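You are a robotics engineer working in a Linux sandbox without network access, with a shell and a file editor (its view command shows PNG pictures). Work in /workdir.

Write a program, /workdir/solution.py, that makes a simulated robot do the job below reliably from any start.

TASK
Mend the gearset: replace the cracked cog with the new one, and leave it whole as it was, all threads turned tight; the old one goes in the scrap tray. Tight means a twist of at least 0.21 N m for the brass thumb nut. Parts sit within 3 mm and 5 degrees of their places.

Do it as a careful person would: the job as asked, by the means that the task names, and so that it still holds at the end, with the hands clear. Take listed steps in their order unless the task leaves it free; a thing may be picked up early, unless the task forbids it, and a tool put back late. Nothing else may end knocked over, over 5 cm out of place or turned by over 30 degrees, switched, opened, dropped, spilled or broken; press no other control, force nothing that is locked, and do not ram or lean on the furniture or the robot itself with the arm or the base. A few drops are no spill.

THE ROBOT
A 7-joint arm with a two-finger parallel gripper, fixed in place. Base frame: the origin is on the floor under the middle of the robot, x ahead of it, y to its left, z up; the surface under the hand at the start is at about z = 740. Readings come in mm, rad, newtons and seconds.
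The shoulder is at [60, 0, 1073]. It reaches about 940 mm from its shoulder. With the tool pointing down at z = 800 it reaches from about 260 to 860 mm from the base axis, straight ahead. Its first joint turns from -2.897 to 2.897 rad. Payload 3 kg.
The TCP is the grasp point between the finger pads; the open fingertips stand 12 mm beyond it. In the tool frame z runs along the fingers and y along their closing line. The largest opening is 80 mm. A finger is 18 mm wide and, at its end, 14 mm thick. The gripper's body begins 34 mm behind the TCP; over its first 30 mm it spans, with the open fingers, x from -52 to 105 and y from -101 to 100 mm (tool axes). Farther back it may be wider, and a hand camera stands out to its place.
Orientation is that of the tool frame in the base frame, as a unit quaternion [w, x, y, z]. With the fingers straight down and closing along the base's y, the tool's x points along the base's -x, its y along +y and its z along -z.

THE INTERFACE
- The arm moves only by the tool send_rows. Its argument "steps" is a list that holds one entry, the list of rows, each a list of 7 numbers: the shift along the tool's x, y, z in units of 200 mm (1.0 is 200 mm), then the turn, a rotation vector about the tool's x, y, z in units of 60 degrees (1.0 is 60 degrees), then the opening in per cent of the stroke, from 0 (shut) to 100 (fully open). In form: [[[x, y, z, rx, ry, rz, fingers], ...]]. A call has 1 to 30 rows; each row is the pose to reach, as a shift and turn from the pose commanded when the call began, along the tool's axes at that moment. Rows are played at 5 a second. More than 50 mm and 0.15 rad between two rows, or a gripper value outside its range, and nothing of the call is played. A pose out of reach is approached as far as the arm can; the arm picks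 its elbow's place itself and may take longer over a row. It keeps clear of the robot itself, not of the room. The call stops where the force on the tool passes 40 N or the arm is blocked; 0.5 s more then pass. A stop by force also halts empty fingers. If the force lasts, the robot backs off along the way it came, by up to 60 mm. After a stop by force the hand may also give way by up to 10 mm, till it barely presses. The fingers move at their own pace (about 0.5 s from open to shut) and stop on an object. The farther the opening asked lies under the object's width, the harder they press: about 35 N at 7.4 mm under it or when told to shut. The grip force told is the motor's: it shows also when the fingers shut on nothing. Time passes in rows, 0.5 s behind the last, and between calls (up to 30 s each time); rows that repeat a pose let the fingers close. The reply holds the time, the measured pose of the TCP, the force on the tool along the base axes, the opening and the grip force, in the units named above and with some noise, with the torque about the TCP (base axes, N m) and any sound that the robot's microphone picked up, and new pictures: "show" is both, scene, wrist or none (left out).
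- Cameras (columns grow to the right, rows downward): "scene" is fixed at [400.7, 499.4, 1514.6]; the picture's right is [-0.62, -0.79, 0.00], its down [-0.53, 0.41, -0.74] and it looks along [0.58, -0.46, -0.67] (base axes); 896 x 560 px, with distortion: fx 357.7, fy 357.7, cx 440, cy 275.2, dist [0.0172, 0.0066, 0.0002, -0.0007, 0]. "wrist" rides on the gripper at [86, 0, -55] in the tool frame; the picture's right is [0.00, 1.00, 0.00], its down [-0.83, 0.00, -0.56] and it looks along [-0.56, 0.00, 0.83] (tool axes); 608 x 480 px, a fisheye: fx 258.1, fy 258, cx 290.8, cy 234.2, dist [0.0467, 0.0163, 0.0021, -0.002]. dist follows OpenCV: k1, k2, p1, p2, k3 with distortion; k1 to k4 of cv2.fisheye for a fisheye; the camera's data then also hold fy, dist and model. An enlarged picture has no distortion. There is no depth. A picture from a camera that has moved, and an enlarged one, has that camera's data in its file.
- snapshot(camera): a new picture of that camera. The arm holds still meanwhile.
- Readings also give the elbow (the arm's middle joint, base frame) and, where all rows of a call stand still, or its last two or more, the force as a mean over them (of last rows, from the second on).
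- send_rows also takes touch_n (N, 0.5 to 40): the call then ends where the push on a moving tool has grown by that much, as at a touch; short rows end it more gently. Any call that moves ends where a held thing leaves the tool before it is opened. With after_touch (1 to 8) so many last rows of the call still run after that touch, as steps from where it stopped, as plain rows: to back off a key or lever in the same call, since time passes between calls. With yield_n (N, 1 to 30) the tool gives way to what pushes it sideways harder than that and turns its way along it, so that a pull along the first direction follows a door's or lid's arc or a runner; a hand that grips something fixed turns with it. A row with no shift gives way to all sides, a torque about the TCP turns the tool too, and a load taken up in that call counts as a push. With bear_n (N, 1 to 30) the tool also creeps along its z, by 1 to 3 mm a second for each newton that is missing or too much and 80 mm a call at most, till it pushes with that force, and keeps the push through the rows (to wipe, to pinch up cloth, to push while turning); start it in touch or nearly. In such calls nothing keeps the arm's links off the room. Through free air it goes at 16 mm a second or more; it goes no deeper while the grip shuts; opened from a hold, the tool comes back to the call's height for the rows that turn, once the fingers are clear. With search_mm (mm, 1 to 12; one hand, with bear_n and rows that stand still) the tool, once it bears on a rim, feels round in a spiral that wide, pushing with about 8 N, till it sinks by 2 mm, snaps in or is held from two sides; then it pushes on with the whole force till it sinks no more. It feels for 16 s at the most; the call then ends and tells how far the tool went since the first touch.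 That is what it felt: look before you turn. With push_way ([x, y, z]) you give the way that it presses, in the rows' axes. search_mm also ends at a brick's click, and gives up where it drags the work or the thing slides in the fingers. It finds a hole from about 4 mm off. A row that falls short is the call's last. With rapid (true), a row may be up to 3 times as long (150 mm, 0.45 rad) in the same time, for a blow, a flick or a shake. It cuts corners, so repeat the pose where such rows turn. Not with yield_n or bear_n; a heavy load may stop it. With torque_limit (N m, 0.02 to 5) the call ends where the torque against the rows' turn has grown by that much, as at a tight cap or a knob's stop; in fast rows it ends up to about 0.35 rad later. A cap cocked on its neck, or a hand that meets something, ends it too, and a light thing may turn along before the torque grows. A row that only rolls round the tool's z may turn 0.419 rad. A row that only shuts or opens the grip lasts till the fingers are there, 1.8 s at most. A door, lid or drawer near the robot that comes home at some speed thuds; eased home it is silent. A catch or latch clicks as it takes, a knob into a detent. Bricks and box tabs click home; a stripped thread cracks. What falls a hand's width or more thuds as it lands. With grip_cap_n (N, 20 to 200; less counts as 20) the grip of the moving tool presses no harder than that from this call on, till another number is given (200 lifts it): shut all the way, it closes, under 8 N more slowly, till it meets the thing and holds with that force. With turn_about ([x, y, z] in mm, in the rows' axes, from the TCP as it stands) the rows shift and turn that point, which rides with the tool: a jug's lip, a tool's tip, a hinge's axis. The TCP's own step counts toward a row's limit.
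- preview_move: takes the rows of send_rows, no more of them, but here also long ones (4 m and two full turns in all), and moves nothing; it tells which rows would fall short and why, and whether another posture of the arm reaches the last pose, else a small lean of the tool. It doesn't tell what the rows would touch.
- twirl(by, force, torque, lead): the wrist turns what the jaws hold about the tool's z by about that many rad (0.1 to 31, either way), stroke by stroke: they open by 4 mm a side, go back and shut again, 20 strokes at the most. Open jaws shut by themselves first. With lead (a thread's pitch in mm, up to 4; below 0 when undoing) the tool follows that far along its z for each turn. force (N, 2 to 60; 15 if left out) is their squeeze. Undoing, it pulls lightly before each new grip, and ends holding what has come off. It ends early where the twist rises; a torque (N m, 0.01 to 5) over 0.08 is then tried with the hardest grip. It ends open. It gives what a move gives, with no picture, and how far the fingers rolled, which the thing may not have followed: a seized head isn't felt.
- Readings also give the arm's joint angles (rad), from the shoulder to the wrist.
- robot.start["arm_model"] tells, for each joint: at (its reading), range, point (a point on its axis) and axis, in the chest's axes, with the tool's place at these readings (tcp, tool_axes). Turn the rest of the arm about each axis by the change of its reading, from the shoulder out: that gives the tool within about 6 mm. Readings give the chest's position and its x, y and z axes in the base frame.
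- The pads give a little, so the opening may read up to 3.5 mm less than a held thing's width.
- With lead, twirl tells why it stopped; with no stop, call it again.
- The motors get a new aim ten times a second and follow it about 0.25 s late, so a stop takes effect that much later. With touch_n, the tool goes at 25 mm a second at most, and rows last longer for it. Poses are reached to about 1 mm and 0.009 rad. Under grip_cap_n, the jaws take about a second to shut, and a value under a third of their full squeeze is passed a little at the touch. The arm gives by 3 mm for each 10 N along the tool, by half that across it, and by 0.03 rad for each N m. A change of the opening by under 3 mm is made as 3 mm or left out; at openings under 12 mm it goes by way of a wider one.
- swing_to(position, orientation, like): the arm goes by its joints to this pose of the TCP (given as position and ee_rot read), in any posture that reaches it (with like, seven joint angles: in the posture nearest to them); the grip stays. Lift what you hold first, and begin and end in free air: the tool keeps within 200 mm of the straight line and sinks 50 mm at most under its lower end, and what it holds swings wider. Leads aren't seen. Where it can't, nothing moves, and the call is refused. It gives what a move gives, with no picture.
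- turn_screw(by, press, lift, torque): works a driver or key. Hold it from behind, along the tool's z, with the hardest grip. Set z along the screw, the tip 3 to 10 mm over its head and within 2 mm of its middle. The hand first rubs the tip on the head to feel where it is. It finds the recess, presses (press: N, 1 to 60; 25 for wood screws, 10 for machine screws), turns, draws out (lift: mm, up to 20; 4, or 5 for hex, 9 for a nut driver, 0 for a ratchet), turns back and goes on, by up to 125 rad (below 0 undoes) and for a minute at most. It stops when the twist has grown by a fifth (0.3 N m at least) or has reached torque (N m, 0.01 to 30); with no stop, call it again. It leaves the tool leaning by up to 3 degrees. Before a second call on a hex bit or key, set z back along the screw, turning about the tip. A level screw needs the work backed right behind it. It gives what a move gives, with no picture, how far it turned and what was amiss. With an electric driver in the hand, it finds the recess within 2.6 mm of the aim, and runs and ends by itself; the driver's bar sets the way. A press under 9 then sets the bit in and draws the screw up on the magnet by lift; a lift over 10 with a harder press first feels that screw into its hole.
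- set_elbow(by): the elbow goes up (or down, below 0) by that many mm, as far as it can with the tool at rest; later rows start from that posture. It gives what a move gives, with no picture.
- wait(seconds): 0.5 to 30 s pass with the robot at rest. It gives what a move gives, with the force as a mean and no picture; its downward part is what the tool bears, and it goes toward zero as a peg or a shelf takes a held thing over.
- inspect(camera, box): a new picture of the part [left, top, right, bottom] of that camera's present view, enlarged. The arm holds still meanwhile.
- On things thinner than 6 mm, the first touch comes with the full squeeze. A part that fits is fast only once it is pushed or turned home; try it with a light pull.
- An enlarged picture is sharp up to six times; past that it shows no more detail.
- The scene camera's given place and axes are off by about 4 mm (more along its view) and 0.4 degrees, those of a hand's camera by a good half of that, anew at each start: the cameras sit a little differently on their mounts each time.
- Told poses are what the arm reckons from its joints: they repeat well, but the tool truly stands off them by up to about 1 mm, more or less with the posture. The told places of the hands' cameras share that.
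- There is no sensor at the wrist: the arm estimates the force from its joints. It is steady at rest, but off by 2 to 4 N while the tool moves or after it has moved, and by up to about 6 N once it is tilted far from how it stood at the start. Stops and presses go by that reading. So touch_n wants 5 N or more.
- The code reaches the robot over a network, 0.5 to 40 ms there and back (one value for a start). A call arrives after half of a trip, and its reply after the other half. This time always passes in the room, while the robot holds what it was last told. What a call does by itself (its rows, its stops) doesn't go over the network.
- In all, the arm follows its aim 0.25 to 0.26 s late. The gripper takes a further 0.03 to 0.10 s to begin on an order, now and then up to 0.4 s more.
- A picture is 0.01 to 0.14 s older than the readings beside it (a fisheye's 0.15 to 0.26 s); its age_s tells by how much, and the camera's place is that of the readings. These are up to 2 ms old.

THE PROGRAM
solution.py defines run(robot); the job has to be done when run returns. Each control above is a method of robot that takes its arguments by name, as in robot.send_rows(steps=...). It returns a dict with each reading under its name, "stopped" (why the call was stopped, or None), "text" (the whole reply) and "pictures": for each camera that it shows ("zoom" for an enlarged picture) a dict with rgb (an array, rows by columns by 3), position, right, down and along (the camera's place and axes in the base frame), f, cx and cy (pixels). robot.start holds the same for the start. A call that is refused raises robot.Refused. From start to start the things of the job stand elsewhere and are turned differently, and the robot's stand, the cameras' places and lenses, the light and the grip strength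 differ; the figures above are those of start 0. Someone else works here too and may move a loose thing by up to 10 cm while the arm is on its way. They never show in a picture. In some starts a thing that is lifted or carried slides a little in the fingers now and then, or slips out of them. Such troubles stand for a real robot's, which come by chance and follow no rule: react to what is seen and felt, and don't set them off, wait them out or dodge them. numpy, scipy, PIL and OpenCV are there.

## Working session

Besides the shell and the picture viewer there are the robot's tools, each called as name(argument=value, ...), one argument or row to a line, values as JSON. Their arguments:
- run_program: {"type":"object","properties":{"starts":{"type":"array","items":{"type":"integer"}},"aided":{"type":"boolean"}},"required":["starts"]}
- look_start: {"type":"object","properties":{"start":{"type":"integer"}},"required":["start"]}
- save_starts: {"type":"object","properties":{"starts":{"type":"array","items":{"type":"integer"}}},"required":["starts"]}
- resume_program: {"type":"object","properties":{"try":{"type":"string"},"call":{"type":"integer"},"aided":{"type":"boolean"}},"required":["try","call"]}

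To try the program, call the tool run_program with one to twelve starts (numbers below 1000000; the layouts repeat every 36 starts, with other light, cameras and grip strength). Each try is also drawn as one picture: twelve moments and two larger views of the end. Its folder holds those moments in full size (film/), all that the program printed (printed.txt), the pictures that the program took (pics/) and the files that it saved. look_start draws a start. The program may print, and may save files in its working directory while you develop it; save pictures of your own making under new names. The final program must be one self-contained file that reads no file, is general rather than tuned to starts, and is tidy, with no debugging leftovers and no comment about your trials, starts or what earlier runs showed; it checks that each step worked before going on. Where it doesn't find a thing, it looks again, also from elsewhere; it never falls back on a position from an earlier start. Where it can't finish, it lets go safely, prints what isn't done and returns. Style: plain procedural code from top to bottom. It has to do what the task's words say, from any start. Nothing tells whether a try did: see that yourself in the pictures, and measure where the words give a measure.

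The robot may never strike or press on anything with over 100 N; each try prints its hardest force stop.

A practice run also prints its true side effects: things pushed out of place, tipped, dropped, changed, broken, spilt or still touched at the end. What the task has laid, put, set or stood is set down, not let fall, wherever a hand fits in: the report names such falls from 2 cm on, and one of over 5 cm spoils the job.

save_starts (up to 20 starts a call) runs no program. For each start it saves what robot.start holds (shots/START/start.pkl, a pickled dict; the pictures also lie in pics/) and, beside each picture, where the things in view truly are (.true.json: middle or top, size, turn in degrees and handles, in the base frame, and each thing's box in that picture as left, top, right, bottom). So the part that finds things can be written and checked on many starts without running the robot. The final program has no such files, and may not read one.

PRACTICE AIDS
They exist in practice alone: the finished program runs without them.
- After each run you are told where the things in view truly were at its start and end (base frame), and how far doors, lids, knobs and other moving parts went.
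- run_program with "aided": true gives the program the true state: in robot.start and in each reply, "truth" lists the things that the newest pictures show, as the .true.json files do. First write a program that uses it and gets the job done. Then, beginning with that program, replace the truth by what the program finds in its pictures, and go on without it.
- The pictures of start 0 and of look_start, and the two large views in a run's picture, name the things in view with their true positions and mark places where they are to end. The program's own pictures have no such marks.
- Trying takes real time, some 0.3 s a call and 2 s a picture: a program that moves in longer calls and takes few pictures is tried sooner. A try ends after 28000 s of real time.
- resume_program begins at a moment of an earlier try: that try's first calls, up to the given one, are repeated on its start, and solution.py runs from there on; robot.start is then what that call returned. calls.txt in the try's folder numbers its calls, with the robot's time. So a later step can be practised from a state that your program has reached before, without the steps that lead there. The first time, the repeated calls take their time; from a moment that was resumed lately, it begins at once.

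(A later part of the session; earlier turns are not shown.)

```bash
cd /workdir; cat src/p4.py
```

```text
# ---------------------------------------------------------------- finding parts

def add_part(job, name, kind, where, known=True):
    part = SimpleNamespace(name=name, kind=kind, pose=where, known=known, turn=None)
    job.parts.append(part)
    return part


def others(job, part):
    return [other for other in job.parts if other is not part and other is not job.held and other.known]


def on_table(part):
    return abs(part.pose[2, 3] - TABLE) < 0.1 and tilt_of(part.pose) < 0.1


def sightings(job, part, view):
    """Where the patches that could be the part would lie on the table, the likeliest first."""
    mask, taken = own_colour(part.kind, view, others(job, part))
    patches = blobs(view, binary_fill_holes(mask & ~taken), TABLE + part.kind.height / 2)
    top = job.spots[job.room > 0]
    middles = [middle for middle, width in patches
               if 0.9 < width / part.kind.radius < 3.1 and not behind_leaflet(job.leaflet, view.pose[:3, 3], middle)
               and np.linalg.norm(top - middle, axis=1).min() < 130
               and np.linalg.norm(middle[:2] - SHOULDER[:2]) < 950]
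    return sorted(middles, key=lambda middle: np.linalg.norm(middle - part.pose[:3, 3]))[:4]


def fit_on_table(job, part, view, guess):
    kind = part.kind
    where, agreement = fit_part(kind, [view], upright(guess, TABLE, yaw_of(part.pose)),
                                [20, 20, 0, 0, 0, 0 if kind is GUARD else 180], others(job, part))
    if kind is GUARD:
        where, ears_seen = turn_guard_to_ears(view, where)
        agreement *= ears_seen
    return where, agreement


def sight(job, part):
    """Look for a part that stands on the table, at or near its place, from where the hand is."""
    view = look(job)
    for guess in [part.pose[:3, 3]] + sightings(job, part, view)[:2]:
        where, agreement = fit_on_table(job, part, view, guess)
        if agreement > 0.7 and np.linalg.norm(where[:2, 3] - guess[:2]) > 3:
            where, agreement = fit_on_table(job, part, view, where[:3, 3])
        if agreement > 0.8:
            part.pose = where
            return True
    part.known = False
    return False


def spot_part(job, part, views):
    """The upright pose, on the table or above it, that agrees best with the views."""
    kind = part.kind
    seen = [(view.pose[:3, 3], middle) for view in views for middle in sightings(job, part, view)]
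    middles = [middle for _, middle in seen]
    for (eye, middle), (other_eye, other_middle) in combinations(seen, 2):
        ways = np.c_[middle - eye, other_eye - other_middle]
        share = np.linalg.lstsq(ways, other_eye - eye, rcond=None)[0]
        point = eye + share[0] * ways[:, 0]
        if np.linalg.norm(ways @ share - other_eye + eye) < 10 and TABLE < point[2] < SHAFT_TOP + 30:
            middles.insert(0, point)
    fits = [(part.pose, 0.0)]
    for i, middle in enumerate(middles):
        if all(np.linalg.norm(middle - earlier) > 10 for earlier in middles[:i]):
            showing = [view for view in views if not behind_leaflet(job.leaflet, view.pose[:3, 3], middle)]
            guess = upright(middle, middle[2] - kind.height / 2, yaw_of(part.pose))
            fits.append(fit_part(kind, showing, guess, [20, 20, 5, 0, 0, 180 * (kind is TRAY)], others(job, part)))
    return max(fits, key=lambda fit: fit[1])


def views_round(job, place, z):
    """Two pictures of a place, from different sides."""
    views = []
    for turn in (-60, 60):
        for height in np.arange(z, HIGH + 1, 30):
            state = level_state(place, height, bearing(place) + turn, 770)
            if clearance(obstacles(job), state, 80) > 10:
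                break
        travel(job, state)
        views.append(look(job))
    return views


def overview(job):
    """Pictures of the whole table from high above it."""
    out = job.gearset[:2, 3] - SHOULDER[:2]
    views = []
    go(job, np.r_[level_state(job.state, HIGH, 0, 760)[:3], 0, 0, job.state[5]])
    for side, yaw in ((0, 0), (27, 180), (0, 180), (-27, 180)):
        place = SHOULDER[:2] + spin(side)[:2, :2] @ out
        go(job, level_state(place, HIGH, bearing(place) + yaw, 690))
        views.append(look(job))
    return views


def examine(job, part, views, guess):
    """The part's pose however it may lie, and how well that agrees with the views."""
    kind = part.kind
    middle = placed(guess, [0, 0, kind.height / 2])
    tips = [(0, 0)] + [(tip, side) for tip in (30, 60, 90) for side in range(0, 360, 60)] + [(180, 0)]
    fits = []
    for tip, side in tips if kind in (COG, NUT, KNOB) else tips[:1]:
        lying = pose(middle, spin(tip, spin(side)[:, 0]) @ guess[:3, :3]) @ pose([0, 0, -kind.height / 2])
        fits.append(fit_part(kind, views, lying, [10, 10, 10, 15, 15, 0 if kind is GUARD else 180], others(job, part)))
        if fits[0][1] > 0.9:
            break
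    return max(fits, key=lambda fit: fit[1])


def search(job, part):
    """Find a part that has slipped or been moved: near its last place first, then on the whole table."""
    job.opening = 0 if job.held else 80
    for wide in (False, True, True):
        where, agreement = spot_part(job, part, overview(job) if wide else views_round(job, part.pose[:3, 3], TABLE + 170))
        if agreement < 0.4:
            continue
        part.pose = where
        views = views_round(job, where[:3, 3], max(where[2, 3] + 100, TABLE + 120))
        where, agreement = examine(job, part, views, where)
        if agreement > 0.65:
            if tilt_of(where) < 8 and abs(where[2, 3] - TABLE) < 4:
                where = upright(where[:3, 3], TABLE, yaw_of(where))
            if part.kind is GUARD:
                where = turn_guard_to_ears(views[-1], where)[0]
            part.pose, part.known = where, True
            return
    raise Stuck(f"the {part.name} cannot be found")


# ---------------------------------------------------------------- taking and putting down

def roomiest(job, part, options, opening):
    """Of the options (tool pose, cost, anything), the state and last entry of the one that is
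    in reach and has the best balance of room and cost. None if none will do."""
    low, tall = obstacles(job, part)
    best, best_cost = None, np.inf
    for tool, cost, extra in sorted(options, key=lambda option: option[1]):
        state = state_of(tool, bearing(tool[:3, 3]) + 45)
        cost += 0.015 * abs(state[5] - job.state[5]) + 0.03 * max(0, abs(state[5] - bearing(state) - 45) - 110)
        if cost - 20 < best_cost and reachable(state) and reachable(raised(state, HOVER)):
            room = clearance((low[low[:, 2] > state[2] - 12.5], tall), state, opening)
            if room > 1 and cost - min(room, 20) < best_cost:
                best, best_cost = (state, extra), cost - min(room, 20)
    return best


def plan_grasp(job, part):
    """A state from which to take the part, and the tool's pose in the part's frame."""
    kind = part.kind
    options = []
    for turn in (90, 270) if kind is GUARD else range(0, 360, 36 if kind is KNOB else 10):
        for pitch in range(-30, 31, 6):
            height = kind.grip_z + 9 * abs(np.sin(np.radians(pitch)))
            grasp = turned(pose([0, 0, height], spin(turn) @ DOWN), pitch, (0, 1, 0))
            lean = tilt_of(part.pose @ grasp @ pose([0, 0, 0], DOWN))
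            options.append((part.pose @ grasp, 3 * abs(pitch) + lean + 4 * (turn != part.turn), (grasp, turn)))
    best = roomiest(job, part, options, kind.grip + 16)
    if best is None:
        raise Stuck(f"the hand cannot get at the {part.name}")
    state, (grasp, part.turn) = best
    return state, grasp


def reach_for(job, part):
    """Bring the open fingers round the part, following it if it has moved."""
    for _ in range(5):
        if not part.known:
            search(job, part)
        state, grasp = plan_grasp(job, part)
        job.opening = part.kind.grip + 16
        travel(job, raised(state, HOVER))
        if on_table(part) and not sight(job, part):
            continue
        seen = state_of(part.pose @ grasp, state[5])
        if np.abs(seen - state).max() > 10 or not reachable(seen, 1):
            continue
        settle(job, raised(seen, 25))
        if lower(job, seen) < 2.5:
            return
        go(job, raised(job.state, HOVER))
        part.known = False
    raise Trouble(f"the fingers did not get round the {part.name}")


def grip_seen(job, guess):
    """The held part's pose in the tool as the camera shows it."""
    view, kind = look(job), job.held.kind
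    freedom = [3, 1, 5, 0.7, 3, 0 if kind is GUARD else 180 if kind is NUT else 4]
    return np.linalg.inv(job.tool) @ fit_part(kind, [view], job.tool @ guess, freedom, held=True)[0]


def hold(job, part):
    """Shut the fingers on the part and note how it sits in them."""
    set_fingers(job, 0)
    if abs(job.width - part.kind.grip) > 3.5:
        part.known = False
        raise Trouble(f"the fingers did not get hold of the {part.name}")
    job.in_hand = np.linalg.inv(job.tool) @ part.pose
    job.in_hand[1, 3] -= placed(job.in_hand, [0, 0, part.kind.grip_z])[1]
    job.held = part
    job.first_seen = grip_seen(job, job.in_hand)


def check_grip(job):
    """Allow for any slide of the held part since it was last looked at."""
    seen = grip_seen(job, job.first_seen)
    middle = [0, 0, job.held.kind.height / 2]
    if np.linalg.norm(placed(seen, middle) - placed(job.first_seen, middle)) > 1.2:
        job.in_hand = seen @ np.linalg.inv(job.first_seen) @ job.in_hand
        job.first_seen = seen
        job.held.pose = job.tool @ job.in_hand


def lift(job, by):
    goal = raised(job.state, by)
    if play(job, between(job.state, goal, 6, 3))["stopped"] and job.state[2] < goal[2] - 6:
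        raise Trouble(f"the {job.held.name} does not come free")


def take(job, part):
    reach_for(job, part)
    hold(job, part)
    lift(job, 20 if on_table(part) else max(20, min(HOVER, SHAFT_TOP + 8 - part.pose[2, 3])))


def let_go(job, where):
    """Open the fingers from the part, which then stands at the given pose, and rise from it."""
    part, job.held = job.held, None
    part.pose = where
    set_fingers(job, part.kind.grip + 14)
    go(job, raised(job.state, HOVER))


def parking(job, part, reserved=()):
    """A bare place on the table, near the part and in easy reach, with room for it and the hand."""
    room = job.room
    taken = [(other.pose[:3, 3], np.hypot(*other.kind.half) if other.kind is TRAY else max(other.kind.half))
             for other in others(job, part)]
    for place, radius in taken + list(reserved):
        room = np.minimum(room, np.linalg.norm(job.spots[:, :2] - place[:2], axis=1) - radius)
    spare = room - max(part.kind.half)
    out = np.linalg.norm(job.spots[:, :2] - SHOULDER[:2], axis=1)
    cost = (np.linalg.norm(job.spots[:, :2] - part.pose[:2, 3], axis=1)
            + 5 * np.maximum(0, (25 if part.kind is GUARD else 55) - spare) + 2 * np.maximum(0, np.abs(out - 560) - 160))
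    order = [i for i in np.argsort(cost) if spare[i] > (0 if part.kind is GUARD else 25) and 330 < out[i] < 785]
    things = obstacles(job, part)
    for spot in job.spots[order]:
        states = [level_state(spot, TABLE + part.kind.grip_z, yaw) for yaw in range(0, 360, 45)]
        if sum(clearance(things, state, part.kind.grip + 16) > 15 for state in states) >= 4:
            return spot
    raise Stuck(f"there is no room to put the {part.name} down")


def resting_poses(job, place, z):
    """Options for standing the held part at a place, upright or, if the reach asks for it, a little tipped."""
    outward = spin(bearing(place) - 90)[:, 0]
    kind, options = job.held.kind, []
    for tip in (0, 4, 8, 12):
        for yaw in range(0, 360, 15):
            where = pose([*place[:2], z + kind.radius * np.sin(np.radians(tip))], spin(tip, outward) @ spin(yaw))
            options.append((where @ np.linalg.inv(job.in_hand), 3 * tip, where))
    return options


def hover_over(job, options, height):
    """Carry the held part over the best of the options. Gives the state that puts it there, and its pose then."""
    best = roomiest(job, job.held, options, job.held.kind.grip + 14)
    if best is None:
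        raise Trouble(f"the hand has no room to put the {job.held.name} there")
    state, where = best
    travel(job, raised(state, height))
    check_grip(job)
    return state_of(where @ np.linalg.inv(job.in_hand), state[5]), where


def stand(job, state, where, z):
    """Lower the held part till it touches down at height z, and let it go."""
    if not -7 < lower(job, raised(state, -9), 6) - 9 < 8:
        go(job, raised(state, 35))
        raise Trouble(f"the {job.held.name} did not touch down where it should")
    let_go(job, upright(job.held.pose[:3, 3], z, yaw_of(job.held.pose)))


def park(job, reserved=()):
    """Stand the held part on the table."""
    part, reserved = job.held, list(reserved)
    for _ in range(4):
        spot = parking(job, part, reserved)
        try:
            stand(job, *hover_over(job, resting_poses(job, spot, TABLE), 35), TABLE)
        except Trouble:
            if not job.held:
                raise
            reserved.append((spot, 30))
            continue
        if not sight(job, part):
            raise Trouble(f"the {part.name} does not stand where it was put")
        return
    raise Stuck(f"the {part.name} cannot be put down")


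def persist(job, step, *args):
    """Do a step, and after a slip or a miss free the hand and do it again."""
    for _ in range(7):
        try:
            if job.held:
                park(job)
            return step(job, *args)
        except Trouble as trouble:
            print(f"Again: {trouble}.")
            back_off(job)
    raise Stuck("a step went wrong too often")


def back_off(job):
    try:
        if not job.held:
            set_fingers(job, min(80, job.width + 12))
        go(job, raised(job.state, np.clip(SHAFT_TOP + 45 - job.state[2], 0, HOVER + 20)))
    except Trouble as trouble:
        print(f"While backing off, {trouble}.")
```

```bash
cd /workdir; cat src/p5.py src/dev.py mk.sh tmp/h.py mont.py
```

```text
# ---------------------------------------------------------------- the gearset's steps

def seat(job, xy, z):
    return job.gearset @ pose([*xy, z])


def find_gearset(job):
    hints = [spot_gearset(make_view(picture)) for picture in job.robot.start["pictures"].values()]
    places = [hint[:2, 3] for hint in hints if hint is not None]
    places += [SHOULDER[:2] + 600 * spin(side)[:2, 0] for side in (0, 35, 70, 105, 50, 0, -35, -70, -105)]
    go(job, raised(job.state, max(0, HIGH - job.state[2])))
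    for place in places:
        go(job, level_state(place, HIGH, bearing(place), 690))
        gearset = spot_gearset(look(job))
        if gearset is not None:
            return gearset
    raise Stuck("the gearset cannot be found")


def survey(job):
    """Learn where everything stands, and how the hand's camera truly sits."""
    job.gearset = find_gearset(job)
    high = overview(job)
    job.leaflet = spot_leaflet(high, job.gearset)
    close = []
    for skew in (0, 35):
        stands = [level_state(placed(job.gearset, [x, 0, 0]), TABLE + z, yaw_of(job.gearset) + yaw + skew, 798)
                  for x, z, yaw in ((104, 165, 180), (0, 190, 90), (-104, 165, 0), (0, 145, 270))]
        for state in sorted(stands, key=lambda state: -state[5]):
            travel(job, state)
            close.append(look(job))
        job.gearset, job.mount, agreeing = calibrate(close, job.gearset)
        if agreeing >= 14:
            break
    else:
        raise Stuck("the gearset cannot be measured")
    for view in high:
        view.pose = view.told @ job.mount
    job.leaflet = spot_leaflet(high + close, job.gearset)
    job.spots, job.room = free_table(high, job.gearset, job.leaflet)

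    add_part(job, "sun gear", SUN, seat(job, (0, 0), PLATE))
    job.cogs = [add_part(job, "cog", COG, seat(job, pin, PLATE)) for pin in PINS]
    job.guard = add_part(job, "guard", GUARD, seat(job, (0, 0), GUARD_SEAT))
    job.nuts = [add_part(job, "nut", NUT, seat(job, stud, NUT_SEAT)) for stud in STUDS]
    job.knob_seat = fit_part(KNOB, close, seat(job, (0, 0), KNOB_SEAT), [0, 0, 0, 0, 0, 180])[0]
    job.knob = add_part(job, "knob", KNOB, job.knob_seat)
    job.tray = add_part(job, "scrap tray", TRAY, seat(job, (0, 0), TABLE), known=False)
    job.new_cog = add_part(job, "new cog", COG, seat(job, (0, 0), TABLE), known=False)
    for part in (job.tray, job.new_cog):
        where, agreement = spot_part(job, part, high)
        if agreement > 0.6:
            part.pose, part.known = upright(where[:3, 3], TABLE, yaw_of(where)), True
        else:
            search(job, part)


def take_off(job, part):
    """Take a part off the gearset and stand it on the table, leaving room there for the guard."""
    reserved = [] if part is job.guard else [(parking(job, job.guard), max(GUARD.half))]
    if not part.known:
        search(job, part)
    if on_table(part):
        return
    if part.kind is NUT and stud_under(job, part) is not None:
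        unscrew(job, part)
    else:
        take(job, part)
    park(job, reserved)


def stud_under(job, nut):
    for stud in STUDS:
        if apart(nut.pose, seat(job, stud, 0)) < 4 and tilt_of(nut.pose) < 12:
            return seat(job, stud, NUT_SEAT)


def twirl(job, stud, **how):
    """One run of strokes on the nut between the fingers; the open hand then stands straight again."""
    reply = note(job, job.robot.twirl(force=30, **how))
    if job.width > NUT.grip + 3:
        job.opening = NUT.grip + 14
        settle(job, np.r_[stud[:2, 3], job.state[2], 0, 0, job.state[5]])
    return reply["stopped"] or "", abs(reply["fingers rolled"])


def unscrew(job, nut):
    """Turn the nut off its stud and lift it clear."""
    stud = stud_under(job, nut)
    nut.pose = upright(stud[:3, 3], nut.pose[2, 3], 0)
    reach_for(job, nut)
    start, rolled = nut.pose[2, 3], 0
    while start + rolled * PITCH / (2 * np.pi) < STUD_TOP + 2:
        why, roll = twirl(job, stud, by=-31, lead=-PITCH)
        rolled += max(roll, 5)
        if "come off" in why:
            break
    job.opening = 0
    nut.pose = upright(job.state, job.state[2] - NUT.grip_z, 0)
    hold(job, nut)
    job.in_hand = job.first_seen
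    if play(job, between(job.state, raised(job.state, 20), 4, 3), touch_n=12)["stopped"]:
        let_go(job, nut.pose)
        nut.known = False
        raise Trouble("the nut is still on its thread")


def view_of_cogs(job, yaw):
    """A picture with the camera straight over the open gearset."""
    state = level_state(job.gearset[:3, 3], SHAFT_TOP + 45, yaw)
    travel(job, level_state(job.gearset[:3, 3] - 86 * tool_pose(state)[:3, 0], state[2], state[5]))
    return look(job)


def find_cracked_cog(job):
    """Tell the cracked cog by its white marks, and note how the teeth of all three stand."""
    for turn in (180, 120, 60):
        view = view_of_cogs(job, bearing(job.gearset[:3, 3]) + turn)
        teal, light = colour_mask(view, "teal").astype(np.float32), grey(view)
        faces = np.vstack([circle(r, z, 48) for r, z in ((7, 32), (8.5, 32), (10, 32), (14.5, 16), (16.5, 16))])
        white = []
        for cog in job.cogs:
            on_cog = sample(view, teal, placed(cog.pose, faces))
            shade = sample(view, light, placed(cog.pose, faces))
            white.append(np.mean((on_cog < 0.5) & (shade > 1.3 * np.median(shade))) if on_cog.mean() > 0.4 else np.nan)
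        order = np.argsort(white)
        if np.isfinite(white).all() and white[order[2]] > 2 * white[order[1]] + 0.04:
            break
    else:
        raise Stuck("none of the cogs shows as cracked")
    phases = [yaw_of(fit_part(COG, [view], cog.pose, [1, 1, 0, 0, 0, 180], others(job, cog))[0]) for cog in job.cogs]
    phase = np.angle(np.exp(2j * np.pi * np.array(phases) / COG.period).sum()) * COG.period / (2 * np.pi)
    for cog in job.cogs:
        cog.pose = upright(cog.pose[:3, 3], PLATE, phase)
    job.old_cog = job.cogs[order[2]]
    job.old_cog.name, job.cog_seat = "cracked cog", job.old_cog.pose


def in_tray(job, part):
    return (np.abs(placed(np.linalg.inv(job.tray.pose), part.pose[:3, 3])) < [52, 42, 28]).all()


def scrap_old_cog(job):
    cog, tray = job.old_cog, job.tray
    if not cog.known:
        search(job, cog)
    if in_tray(job, cog):
        return
    take(job, cog)
    for _ in range(4):
        if not tray.known:
            search(job, tray)
        options = [(tool, cost + 0.2 * np.hypot(x, y), where)
                   for x in (-14, 0, 14) for y in (-9, 0, 9)
                   for tool, cost, where in resting_poses(job, placed(tray.pose, [x, y, 0]), TABLE + 4)]
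        before = tray.pose
        state, where = hover_over(job, options, HOVER)
        if sight(job, tray) and apart(before, tray.pose) < 5 and abs(wrapped(yaw_of(before) - yaw_of(tray.pose), 180)) < 10:
            stand(job, state, where, TABLE + 4)
            cog.pose, agreement = fit_part(COG, [look(job)], cog.pose, [10, 10, 0, 0, 0, 180])
            cog.known = agreement > 0.5
            if cog.known and in_tray(job, cog):
                return
            break
    raise Trouble("the cracked cog is not in the tray")


def fetch(job, part):
    """Take a part with the tool along its axis, first bringing it nearer if that cannot be done at once."""
    for _ in range(3):
        take(job, part)
        if tilt_of(job.in_hand @ pose([0, 0, 0], DOWN)) < 3:
            return
        park(job)
    raise Trouble(f"the {part.name} cannot be held straight")


def bring_to(job, where, first_contact):
    """Carry the held part over its seat and lower it till it bears. Gives the state that seats it."""
    period = job.held.kind.period
    seats = [(turned(where, turn), 10 * (turn != 0 and job.held.kind in (KNOB, GUARD))) for turn in range(0, 360, period)]
    height = first_contact - where[2, 3]
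    state, _ = hover_over(job, [(s @ np.linalg.inv(job.in_hand), cost, s) for s, cost in seats], height + 14)
    settle(job, raised(state, height + 4))
    lower(job, raised(state, -4))
    return state


def work_down(job, state, above):
    """Ease the held part further down, if it has caught more than so far above its seat."""
    for attempt in range(3):
        if job.state[2] - state[2] < above:
            return
        if attempt == 1:
            play(job, [job.state] * 3, bear_n=8, search_mm=4)
        else:
            rock = 3 if job.held.kind is GUARD else 10
            turns = rock * np.sin(np.linspace(0, 2 * np.pi, 21)[1:]) * np.linspace(0.5, 1.2, 20)
            play(job, [job.state + [0, 0, 0, 0, 0, turn] for turn in turns], bear_n=8)
        lower(job, np.r_[job.state[:2], state[2] - 4, job.state[3:]], 8)
        if job.state[2] - state[2] >= above:
            hang = job.in_hand[2, 3]
            check_grip(job)
            state[2] += job.in_hand[2, 3] - hang
    if job.state[2] - state[2] >= above:
        lift(job, HOVER)
        raise Trouble(f"the {job.held.name} does not go down to its seat")


def put_on(job, part, where, first_contact):
    """Fit the cog or the guard."""
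    fetch(job, part)
    work_down(job, bring_to(job, where, first_contact), 2.5)
    let_go(job, where)


def screw_on(job, nut, stud):
    """Start the nut on its stud and turn it down tight."""
    if not nut.known:
        search(job, nut)
    if stud_under(job, nut) is not None and apart(nut.pose, stud) < 4:
        nut.pose = upright(stud[:3, 3], nut.pose[2, 3], 0)
        reach_for(job, nut)
    else:
        fetch(job, nut)
        state = bring_to(job, stud, STUD_TOP)
        work_down(job, state, STUD_TOP - NUT_SEAT - 0.5)
        if job.state[2] - state[2] < 3:
            lift(job, 25)
            raise Trouble("the nut missed its stud")
        job.held = None
    nut.known, tight, rolled = False, False, 0
    while not tight and rolled < 60:
        why, roll = twirl(job, stud, by=31, lead=PITCH, torque=TIGHT)
        tight, rolled = "torque asked" in why, rolled + max(roll, 5)
    go(job, raised(job.state, HOVER))
    nut.pose, agreement = fit_part(NUT, [look(job)], stud, [0.3, 0.3, 5, 0, 0, 180])
    down = agreement > 0.6 and nut.pose[2, 3] < NUT_SEAT + 2.5
    if tight and not down:
        nut.known = True
        unscrew(job, nut)
    if not (tight and down):
        raise Trouble("the nut is not down tight")
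    nut.pose, nut.known = stud, True


def press_on_knob(job):
    fetch(job, job.knob)
    state = bring_to(job, job.knob_seat, SHAFT_TOP)
    work_down(job, state, 5)
    for force in (24, 32):
        heard = play(job, [job.state] * 12, bear_n=min(force, 30))["text"]
        if "snap" in heard or "click" in heard:
            break
    else:
        lift(job, 35)
        raise Trouble("the knob did not click")
    go(job, np.r_[job.state[:2], state[2], job.state[3:]])
    let_go(job, job.knob_seat)


def give_up(job):
    """Put down whatever is held, if that can be done, and draw the hand away."""
    try:
        if job.held:
            park(job)
    except (Trouble, Stuck):
        if job.held:
            lower(job, raised(job.state, TABLE - job.state[2]))
            let_go(job, job.held.pose)
    back_off(job)


def run(robot):
    job = SimpleNamespace(robot=robot, mount=np.eye(4), opening=80, held=None, parts=[], leaflet=None)
    note(job, robot.start)
    steps = [
        ("find the gearset, the new cog and the tray", lambda: survey(job)),
        ("pull off the knob", lambda: persist(job, take_off, job.knob)),
        ("undo the first nut", lambda: persist(job, take_off, job.nuts[0])),
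        ("undo the second nut", lambda: persist(job, take_off, job.nuts[1])),
        ("lift off the guard", lambda: persist(job, take_off, job.guard)),
        ("tell which cog is cracked", lambda: persist(job, find_cracked_cog)),
        ("put the cracked cog in the scrap tray", lambda: persist(job, scrap_old_cog)),
        ("fit the new cog", lambda: persist(job, put_on, job.new_cog, job.cog_seat, PIN_TOP)),
        ("put the guard back", lambda: persist(job, put_on, job.guard, seat(job, (0, 0), GUARD_SEAT), SHAFT_TOP)),
        ("tighten the first nut", lambda: persist(job, screw_on, job.nuts[0], seat(job, STUDS[0], NUT_SEAT))),
        ("tighten the second nut", lambda: persist(job, screw_on, job.nuts[1], seat(job, STUDS[1], NUT_SEAT))),
        ("press the knob on", lambda: persist(job, press_on_knob)),
    ]
    for done, (name, step) in enumerate(steps):
        try:
            step()
        except (Trouble, Stuck, robot.Refused) as reason:
            print(f"Stopped: {reason}. Not done: " + "; ".join(name for name, _ in steps[done:]) + ".")
            give_up(job)
            return
    go(job, raised(job.state, 60))
    print("The gearset is mended and the cracked cog is in the scrap tray.")


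# ================= development harness
import time as _t, sys as _sys, traceback as _tb
np.set_printoptions(precision=1,suppress=True,linewidth=220)
_L=open('log.txt','w'); _N=[0]; _last={}
def _log(*a): print(*a,file=_L,flush=True)
_print=print
def print(*a,**k):
    if not k: _log('PRINT',*a)
    _print(*a,**k)
class _Robot:
    def __init__(s,r): s.r=r; s.start=r.start; s.Refused=r.Refused
    def __getattr__(s,n):
        f=getattr(s.r,n)
        def call(**k):
            _N[0]+=1; r=f(**k)
            if 'ee_rot' not in r:
                _log(f"#{_N[0]} {n}")
                if 'truth' in r:
                    T=r['truth']; T=T['things'] if isinstance(T,dict) else T
                    _last['truth']=[t for t in T if 'centre' in t]
                return r
            _last['r']=r
            st=[fr.name for fr in _tb.extract_stack()[-7:-1] if fr.name not in('play','call','<lambda>','persist','run') and not fr.name.startswith('_')][-2:]
            w,x,y,z=r['ee_rot']; T=pose(r['position'],Rotation.from_quat([x,y,z,w]).as_matrix())
            S=state_of(T,bearing(T[:3,3])-np.degrees(r['joint angles'][6]))
            kk={a:b for a,b in k.items() if a not in('steps','camera')}
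            ex=[l for l in r['text'].split('\n') if l.startswith(('heard','fingers rolled','note'))]
            _log(f"#{_N[0]} t{r['time_s']:.0f} {'>'.join(st)} {n if n!='send_rows' else len(k['steps'][0])}",kk or '',S,'F',np.array(r['force']),f"Mz{r['moment'][2]:.2f} w{r['gripper_width']}",(r['stopped'] or '')[:90],*ex)
            if 'truth' in r and n=='snapshot':
                T=r['truth']; T=T['things'] if isinstance(T,dict) else T
                _last['truth']=[t for t in T if 'centre' in t]
            return r
        return call
_fit=fit_part
def fit_part(kind,views,guess,freedom,others=(),held=False):
    t=_t.process_time(); p,a=_fit(kind,views,guess,freedom,others,held)
    nm=[n for n in('COG','NUT','KNOB','GUARD','TRAY') if globals()[n] is kind][0]
    q=np.linalg.inv(views[0].tool)@p if held else p
    c=placed(p,[0,0,{'COG':16,'NUT':8,'KNOB':8,'GUARD':11.5,'TRAY':15}[nm]]); tr=''
    if _last.get('truth'):
        b=min(_last['truth'],key=lambda t:np.linalg.norm(c-t['centre'])+(0 if nm.lower() in t['name'] and 'gear' not in t['name'] else 1e3))
        tr=f"err{c-b['centre']} dyaw{wrapped(yaw_of(p)-b['yaw'],kind.period):.1f} tilt{b['tilt']}"
    _log(f"    fit {nm}{'/held' if held else ''} x{len(views)}",q[:3,3],'tip',np.degrees(q[:2,2]),f"yaw{yaw_of(q):.1f} a={a:.2f} {_t.process_time()-t:.1f}s",tr)
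    return p,a
_cal=calibrate
def calibrate(v,g):
    G,m,n=_cal(v,g); _log('    cal',G[:2,3],round(yaw_of(G),2),m[:3,3],np.degrees(Rotation.from_matrix(m[:3,:3]).as_rotvec()).round(2).tolist(),n); return G,m,n
_ears=turn_guard_to_ears
def turn_guard_to_ears(v,w):
    p,ok=_ears(v,w); _log(f'    ears {yaw_of(w):.2f} -> {yaw_of(p):.2f}',ok); return p,ok
_run=run
def run(robot):
    _run(_Robot(robot))
    _print('calls',_N[0],'sim',_last['r']['time_s'])
#!/bin/bash
# ./mk.sh [extra files]: dev build; ./mk.sh final: clean build
cd /workdir
if [ "$1" = final ]; then cat src/p[1-5].py > solution.py; else cat src/p[1-5].py src/dev.py "$@" > solution.py; fi
python3 -m py_compile solution.py && (python3 -m pyflakes solution.py 2>/dev/null | grep -v redefinition | head)
import sys,glob,json,pickle,time,warnings; sys.path.insert(0,'/workdir')
import vis
from vis import load,gtruth,save
for f in sorted(glob.glob('/workdir/src/p[0-9].py')): exec(compile(open(f).read(),f,'exec'))
np.set_printoptions(precision=2,suppress=True,linewidth=200)
DS=(0,1,3,5,8,10,13,16,17,21,22,27)
def wr(s): return sorted(glob.glob(f'/workdir/runs/012_start{s}/pics/*_wrist.png'))
def things(s):
    out={}
    for c in ('scene','wrist'):
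        for t in json.load(open(f'/workdir/shots/{s%36}/pics/000_{c}.true.json'))['things']:
            if 'centre' in t: out[(t['name'],tuple(t['centre']))]=t
    return list(out.values())
CAMT=pose([86,0,-55],np.array([[0,1,0],[-0.829,0,-0.559],[-0.559,0,0.829]]).T)
def mv(f,mount=np.zeros(6),width=80):
    v=make_view(load(f),np.array(mount)); v.tool=v.told@np.linalg.inv(CAMT); v.width=width; return v
def overlay(kind,v,where,size=300):
    H,W=v.rgb.shape[:2]; c=project(v,placed(where,[0,0,kind.height/2])); d=np.linalg.norm(where[:3,3]-v.pose[:3,3]); r=(np.hypot(kind.radius,kind.height/2)+12)/d*v.picture['f']*1.1
    uv=np.stack(np.meshgrid(np.linspace(c[0]-r,c[0]+r,size),np.linspace(c[1]-r,c[1]+r,size)),-1)
    im=cv2.remap(v.rgb,uv.astype(np.float32),None,cv2.INTER_CUBIC); way=rays(v,uv)
    g=(outline_gap(kind,where,v.pose[:3,3],way.reshape(-1,3))<0).reshape(size,size).astype(np.uint8)
    m=cv2.remap(colour_mask(v,kind.colour).astype(np.uint8),uv.astype(np.float32),None,cv2.INTER_NEAREST)
    k=np.ones((2,2),np.uint8)
    im[cv2.morphologyEx(m,cv2.MORPH_GRADIENT,k)>0]=(255,255,0)
    im[cv2.morphologyEx(behind_hand(v,way).astype(np.uint8),cv2.MORPH_GRADIENT,k)>0]=(0,255,0)
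    im[cv2.morphologyEx(g,cv2.MORPH_GRADIENT,k)>0]=(0,0,255)
    return im
def tile(ims,cols):
    ims=ims+[ims[0]*0]*(-len(ims)%cols); return np.vstack([np.hstack(ims[i:i+cols]) for i in range(0,len(ims),cols)])
import sys,cv2,numpy as np
out=sys.argv[1]; cols=int(sys.argv[2]); sc=float(sys.argv[3]); fs=sys.argv[4:]
ims=[]
for f in fs:
    rot=f.endswith(':r'); f=f.split(':')[0]
    im=cv2.imread(f)
    if rot: im=np.ascontiguousarray(im[::-1,::-1])
    im=cv2.resize(im,None,fx=sc,fy=sc,interpolation=cv2.INTER_AREA if sc<1 else cv2.INTER_CUBIC)
    cv2.putText(im,'/'.join(f.split('/')[-3:]).replace('pics/','').replace('.png',''),(3,14),0,0.45,(255,0,255),1)
    ims.append(im)
h=max(i.shape[0] for i in ims); w=max(i.shape[1] for i in ims)
rows=(len(ims)+cols-1)//cols
M=np.zeros((rows*h,cols*w,3),np.uint8)
for k,im in enumerate(ims): M[k//cols*h:k//cols*h+im.shape[0],k%cols*w:k%cols*w+im.shape[1]]=im
cv2.imwrite(out,M)
```

```bash
cd /workdir; ls runs | tail; ls runs/014_start0 runs/014_start0/pics | head -120; cat runs/014_start0/log.txt | cut -c1-200 | grep -n -E "fit|snapshot|ears|PRINT" | head -120; cat vis.py | head -40
```

```text
012_start16
012_start17
012_start21
012_start22
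012_start27
012_start3
012_start5
012_start8
013_start0
014_start0
runs/014_start0:
calls.txt
film
film.png
log.txt
pics
printed.txt
solution.py

runs/014_start0/pics:
000_scene.json
000_scene.png
000_wrist.json
000_wrist.png
003_wrist.json
003_wrist.png
006_wrist.json
006_wrist.png
010_wrist.json
010_wrist.png
012_wrist.json
012_wrist.png
015_wrist.json
015_wrist.png
017_wrist.json
017_wrist.png
020_wrist.json
020_wrist.png
022_wrist.json
022_wrist.png
025_wrist.json
025_wrist.png
034_wrist.json
034_wrist.png
038_wrist.json
038_wrist.png
043_wrist.json
043_wrist.png
059_wrist.json
059_wrist.png
062_wrist.json
062_wrist.png
066_wrist.json
066_wrist.png
084_wrist.json
084_wrist.png
088_wrist.json
088_wrist.png
092_wrist.json
092_wrist.png
100_wrist.json
100_wrist.png
103_wrist.json
103_wrist.png
107_wrist.json
107_wrist.png
110_wrist.json
110_wrist.png
118_wrist.json
118_wrist.png
121_wrist.json
121_wrist.png
122_wrist.json
122_wrist.png
126_wrist.json
126_wrist.png
128_wrist.json
128_wrist.png
131_wrist.json
131_wrist.png
137_wrist.json
137_wrist.png
140_wrist.json
140_wrist.png
147_wrist.json
147_wrist.png
152_wrist.json
152_wrist.png
154_wrist.json
154_wrist.png
156_wrist.json
156_wrist.png
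158_wrist.json
158_wrist.png
160_wrist.json
160_wrist.png
164_wrist.json
164_wrist.png
170_wrist.json
170_wrist.png
174_wrist.json
174_wrist.png
184_wrist.json
184_wrist.png
190_wrist.json
190_wrist.png
193_wrist.json
193_wrist.png
215_wrist.json
215_wrist.png
217_wrist.json
217_wrist.png
223_wrist.json
223_wrist.png
226_wrist.json
226_wrist.png
242_wrist.json
242_wrist.png
244_wrist.json
244_wrist.png
246_wrist.json
246_wrist.png
249_wrist.json
249_wrist.png
255_wrist.json
255_wrist.png
261_wrist.json
261_wrist.png
263_wrist.json
263_wrist.png
1:#1 t1 find_gearset>go 2  [ 532.2  -65.1 1089.6   -0.    -0.1   -0.1] F [-0.4 -1.2 -0.3] Mz-0.14 w80.0 
2:#2 t3 find_gearset>go 6  [ 629.7  103.3 1089.9   -0.1    0.2   10.4] F [-0.1  0.1  0. ] Mz-0.02 w80.0 
3:#3 snapshot
6:#6 snapshot
9:#9 snapshot
11:#11 snapshot
13:#13 snapshot
15:#15 snapshot
17:#17 snapshot
19:#19 snapshot
21:#21 snapshot
23:    fit KNOB x4 [636.   94.5 815. ] tip [0. 0.] yaw-90.2 a=0.97 1.4s err[ 1.  -0.5  0. ] dyaw-0.2 tilt0
24:    fit TRAY x4 [ 642.6 -260.6  740.3] tip [0. 0.] yaw-73.4 a=0.95 1.0s err[   7.6 -251.6  -47.7] dyaw16.6 tilt0
25:    fit COG x4 [439.  137.2 736.4] tip [0. 0.] yaw-90.0 a=0.79 0.9s err[-1.   0.2 -3.6] dyaw1.0 tilt0
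32:#28 snapshot
33:    fit KNOB/held x1 [-2.9  0.2 21.3] tip [-7.5  0.3] yaw-143.5 a=0.88 0.5s err[ 3.4 -3.7 -8. ] dyaw-0.6 tilt0
36:#31 snapshot
37:    fit KNOB/held x1 [-0.8 -0.5 20.5] tip [-11.1   1.1] yaw-142.1 a=0.85 0.5s err[ 1.4 -3.  -6.5] dyaw-2.1 tilt0
41:#35 snapshot
42:    fit KNOB x1 [453.2 -41.  740. ] tip [0. 0.] yaw-89.9 a=0.96 0.5s err[1.2 0.  0. ] dyaw0.1 tilt0
54:#47 snapshot
55:    fit NUT/held x1 [-2.   0.3 16.8] tip [-0.7 -0. ] yaw74.8 a=0.95 0.9s err[-0.5 -1.7 -1.1] dyaw-0.1 tilt0
58:#50 snapshot
59:    fit NUT/held x1 [-2.5  0.7 17.3] tip [-0.8  0. ] yaw75.9 a=0.95 1.0s err[-1.9 -1.3 -2.3] dyaw-1.0 tilt1
63:#54 snapshot
64:    fit NUT x1 [479.2 270.9 740. ] tip [0. 0.] yaw-60.0 a=0.97 0.7s err[ 1.2 -0.1  0. ] dyaw0.0 tilt0
78:#68 snapshot
79:    fit NUT/held x1 [-0.9  0.5 16.4] tip [-2.1  0.3] yaw31.7 a=0.96 0.9s err[ 0.  -1.4 -1.5] dyaw0.0 tilt0
83:#72 snapshot
84:    fit NUT/held x1 [-0.7 -0.3 15.6] tip [-2.3  0.3] yaw32.1 a=0.96 0.8s err[ 1.3  0.2 -0.2] dyaw-0.7 tilt2
88:#76 snapshot
89:    fit NUT x1 [ 627.2 -114.8  740. ] tip [0. 0.] yaw-179.8 a=0.97 0.6s err[ 0.2 -0.8  0. ] dyaw0.2 tilt0
96:#83 snapshot
97:    fit GUARD/held x1 [ 2.6 -0.5 19. ] tip [-5.7  0.3] yaw-90.1 a=0.76 0.3s err[-0.3 -0.3 -0.4] dyaw1.0 tilt0
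100:#86 snapshot
101:    fit GUARD/held x1 [ 1.  -0.4 19.4] tip [-2.9  0.3] yaw-90.1 a=0.97 0.3s err[ 0.8 -0.1  0.3] dyaw0.4 tilt0
105:#90 snapshot
106:    fit GUARD x1 [636.4 382.3 740. ] tip [0. 0.] yaw-90.2 a=0.96 0.2s err[ 1.4 -0.7  0.5] dyaw0.8 tilt0
107:    ears -90.16 -> -40.87 True
110:#93 snapshot
111:    fit COG x1 [590.2  94.5 754. ] tip [0. 0.] yaw-90.0 a=0.80 0.6s err[-0.8 -0.5  0. ] dyaw-10.0 tilt0
112:    fit COG x1 [658.2  55.  754. ] tip [0. 0.] yaw-89.7 a=0.92 0.6s err[ 1.2 -2.   0. ] dyaw-9.7 tilt0
113:    fit COG x1 [658.1 133.7 754. ] tip [0. 0.] yaw-89.8 a=0.94 0.7s err[1.1 0.7 0. ] dyaw-9.8 tilt0
120:#100 snapshot
121:    fit COG/held x1 [-10.4   3.6  37.2] tip [-1.6 -0.1] yaw-17.1 a=0.70 0.6s err[-10.3  -0.1  -8. ] dyaw-0.8 tilt0
124:#103 snapshot
125:    fit COG/held x1 [-4.2 -0.  34.2] tip [-4.7 -0.3] yaw-8.4 a=0.88 0.7s err[ 3.2  2.3 -4.3] dyaw-9.2 tilt1
126:#104 snapshot
127:    fit TRAY x1 [ 644.2 -261.7  740. ] tip [0. 0.] yaw-74.0 a=0.98 0.2s err[ 3.2 -0.7  0. ] dyaw-1.0 tilt0
131:#108 snapshot
132:    fit COG x1 [ 646.3 -256.1  744. ] tip [0. 0.] yaw-130.5 a=0.73 0.7s err[ 1.3 -1.1  0. ] dyaw-4.5 tilt0
134:#110 snapshot
135:    fit COG x1 [440.4 136.7 740. ] tip [0. 0.] yaw-100.7 a=0.90 0.7s err[ 0.4 -0.3  0. ] dyaw-9.7 tilt0
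137:#112 snapshot
138:    fit COG x1 [440.9 136.7 740. ] tip [0. 0.] yaw-102.0 a=0.84 0.7s err[ 0.9 -0.3  0. ] dyaw9.0 tilt0
144:#118 snapshot
145:    fit COG/held x1 [-3.2 -0.7 37. ] tip [-3.1 -0.4] yaw-30.0 a=0.89 0.7s err[ 4.3  2.4 -6.2] dyaw9.1 tilt0
148:#121 snapshot
149:    fit COG/held x1 [-0.4  0.9 32.3] tip [-1.9 -0.1] yaw-31.9 a=0.93 0.7s err[-1.  -0.9 -1.9] dyaw-9.1 tilt1
156:#128 snapshot
157:    fit COG/held x1 [-5.8  2.9 32.9] tip [-0.9 -0.2] yaw-36.3 a=0.83 0.7s err[-7.1  0.1 -4.2] dyaw-4.6 tilt0
161:#132 snapshot
162:    fit GUARD x1 [635.5 382.  740. ] tip [0. 0.] yaw-40.9 a=0.90 0.2s err[ 0.5 -1.   0.5] dyaw50.1 tilt0
163:    ears -40.87 -> -92.76 True
165:#134 snapshot
166:    fit GUARD x1 [635.7 382.3 740. ] tip [0. 0.] yaw-92.8 a=0.94 0.3s err[ 0.7 -0.7  0.5] dyaw-1.8 tilt0
167:    ears -92.76 -> -40.08 True
169:#136 snapshot
170:    fit GUARD x1 [636.  382.4 740. ] tip [0. 0.] yaw-40.1 a=0.92 0.3s err[ 1.  -0.6  0.5] dyaw50.9 tilt0
171:    ears -40.08 -> -92.88 True
173:#138 snapshot
174:    fit GUARD x1 [636.2 382.1 740. ] tip [0. 0.] yaw-92.9 a=0.95 0.2s err[ 1.2 -0.9  0.5] dyaw-1.9 tilt0
175:    ears -92.88 -> -43.66 True
177:#140 snapshot
178:    fit GUARD x1 [636.1 382.1 740. ] tip [0. 0.] yaw-43.7 a=0.91 0.3s err[ 1.1 -0.9  0.5] dyaw47.3 tilt0
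179:    ears -43.66 -> -93.42 True
180:PRINT Again: the fingers did not get round the guard.
184:#144 snapshot
185:    fit GUARD x1 [635.9 382.3 740. ] tip [0. 0.] yaw-93.4 a=0.95 0.3s err[ 0.9 -0.7  0.5] dyaw-2.4 tilt0
186:    ears -93.42 -> -92.97 True
192:#150 snapshot
193:    fit GUARD/held x1 [-0.3 -0.5 21.2] tip [-0.8  0.1] yaw-89.9 a=0.97 0.2s err[ 1.7 -0.9 -1.6] dyaw-2.0 tilt0
196:#153 snapshot
197:    fit GUARD/held x1 [-0.9 -0.6 21.3] tip [-0.4  0.1] yaw-89.9 a=0.97 0.2s err[ 2.2 -1.  -1.9] dyaw-2.3 tilt0
207:#163 snapshot
208:    fit NUT x1 [478.3 270.5 740. ] tip [0. 0.] yaw-60.8 a=0.98 0.6s err[ 0.3 -0.5  0. ] dyaw-0.8 tilt0
214:#169 snapshot
215:    fit NUT/held x1 [ 0.4 -0.5 13.7] tip [-1.7  0. ] yaw-120.0 a=0.96 0.7s err[ 0.  -0.6  0.2] dyaw-0.6 tilt0
218:#172 snapshot
219:    fit NUT/held x1 [ 0.  -0.5 13.6] tip [-3.7 -0. ] yaw-120.2 a=0.95 0.8s err[-0.  -0.9  0.4] dyaw-0.6 tilt0
237:#190 snapshot
238:    fit NUT x1 [636.3 198.3 794.5] tip [0. 0.] yaw-81.3 a=0.96 0.9s err[ 1.3 -0.7 -0.5] dyaw-0.3 tilt0
240:#192 snapshot
241:    fit NUT x1 [ 627.3 -114.3  740. ] tip [0. 0.] yaw-179.5 a=0.97 0.7s err[ 0.3 -0.3  0. ] dyaw0.5 tilt0
247:#198 snapshot
248:    fit NUT/held x1 [-0.1 -0.4 15.2] tip [-1.4 -0. ] yaw-39.8 a=0.95 1.0s err[ 0.4 -1.2 -0.6] dyaw-0.3 tilt0
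251:#201 snapshot
252:    fit NUT/held x1 [-0.7 -0.2 15.8] tip [-2.9 -0.1] yaw-40.4 a=0.95 0.9s err[ 1.4 -1.7 -1.5] dyaw-0.3 tilt0
266:#215 snapshot
267:    fit NUT x1 [636.   -9.9 794.7] tip [0. 0.] yaw-85.1 a=0.96 0.8s err[ 1.  -0.9 -0.3] dyaw-0.1 tilt0
269:#217 snapshot
270:    fit KNOB x1 [430.8 -17.8 740. ] tip [0. 0.] yaw-89.4 a=0.99 0.5s err[ 19.8 -19.8   0. ] dyaw1.6 tilt0
271:    fit KNOB x1 [431.1 -18.1 740. ] tip [0. 0.] yaw-89.5 a=0.98 0.5s err[ 20.1 -20.1   0. ] dyaw1.5 tilt0
273:#219 snapshot
274:    fit KNOB x1 [410.4   3.8 740. ] tip [0. 0.] yaw-91.0 a=0.99 0.5s err[ 0.4 -0.2  0. ] dyaw0.0 tilt0
275:    fit KNOB x1 [410.8   3.4 740. ] tip [0. 0.] yaw-91.0 a=0.97 0.6s err[ 0.8 -0.6  0. ] dyaw-0.0 tilt0
277:#221 snapshot
278:    fit KNOB x1 [410.7   3.4 740. ] tip [0. 0.] yaw-91.3 a=0.96 0.6s err[ 0.7 -0.6  0. ] dyaw-0.3 tilt0
284:#227 snapshot
285:    fit KNOB/held x1 [-2.1 -0.3 21.8] tip [-10.9   0.5] yaw-141.7 a=0.84 0.5s err[ 2.4 -3.9 -8.2] dyaw-2.5 tilt0
288:PRINT Again: the knob left the fingers.
292:#233 snapshot
294:#235 snapshot
295:    fit KNOB x2 [501.3  40.9 739.6] tip [0. 0.] yaw-90.9 a=0.92 0.6s err[ 1.3 -0.1 -0.4] dyaw-16.9 tilt0
297:#237 snapshot
299:#239 snapshot
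300:    fit KNOB x2 [500.8  40.9 739.5] tip [ 1.  -2.1] yaw-110.2 a=0.97 1.5s err[ 1.  -0.4 -0.5] dyaw-0.2 tilt0
302:#241 snapshot
303:    fit KNOB x1 [501.6  40.5 740. ] tip [0. 0.] yaw-110.5 a=0.97 0.5s err[ 1.6 -0.5  0. ] dyaw-0.5 tilt0
309:#247 snapshot
import numpy as np, cv2, json, glob, re
from scipy.spatial.transform import Rotation as Rot
np.set_printoptions(precision=2,suppress=True,linewidth=200)
def load(f):
    c=json.load(open(f.replace('.png','.json')))
    c={k:(np.array(v) if isinstance(v,list) else v) for k,v in c.items()}
    c['rgb']=np.ascontiguousarray(cv2.imread(f)[:,:,::-1]); return c
def proj(c,P):
    v=np.asarray(P,float)-c['position']; x,y,z=v@c['right'],v@c['down'],v@c['along']
    if c.get('model')=='fisheye':
        r=np.hypot(x,y); th=np.arctan2(r,z); k=c['dist']; td=th*(1+k[0]*th**2+k[1]*th**4+k[2]*th**6+k[3]*th**8); s=td/np.maximum(r,1e-9)
        return np.stack([c['cx']+c['f']*x*s,c['cy']+c['fy']*y*s],-1)
    x,y=x/z,y/z
    if 'dist' in c:
        k1,k2,p1,p2,k3=c['dist']; r2=x*x+y*y; s=1+k1*r2+k2*r2**2+k3*r2**3
        x,y=x*s+2*p1*x*y+p2*(r2+2*x*x),y*s+p1*(r2+2*y*y)+2*p2*x*y
    return np.stack([c['cx']+c['f']*x,c['cy']+c.get('fy',c['f'])*y],-1)
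def ortho(c,C,yaw,z,hx,hy,res):
    a=np.radians(yaw); ex=np.array([np.cos(a),np.sin(a),0]); ey=np.array([-ex[1],ex[0],0])
    X,Y=np.meshgrid(np.arange(-hx,hx+1e-6,res),np.arange(hy,-hy-1e-6,-res))
    P=np.array([C[0],C[1],z])+X[...,None]*ex+Y[...,None]*ey
    uv=proj(c,P).astype(np.float32)
    return cv2.remap(c['rgb'],uv[...,0],uv[...,1],cv2.INTER_LINEAR)
def gtruth(s):
    for c in ('scene','wrist'):
        for t in json.load(open(f'/workdir/shots/{s%36}/pics/000_{c}.true.json'))['things']:
            if t['name']=='ring gear': return np.array(t['centre'][:2]),t['yaw']
def save(f,im): cv2.imwrite(f,np.ascontiguousarray(im[:,:,::-1]) if im.ndim==3 else im)
```

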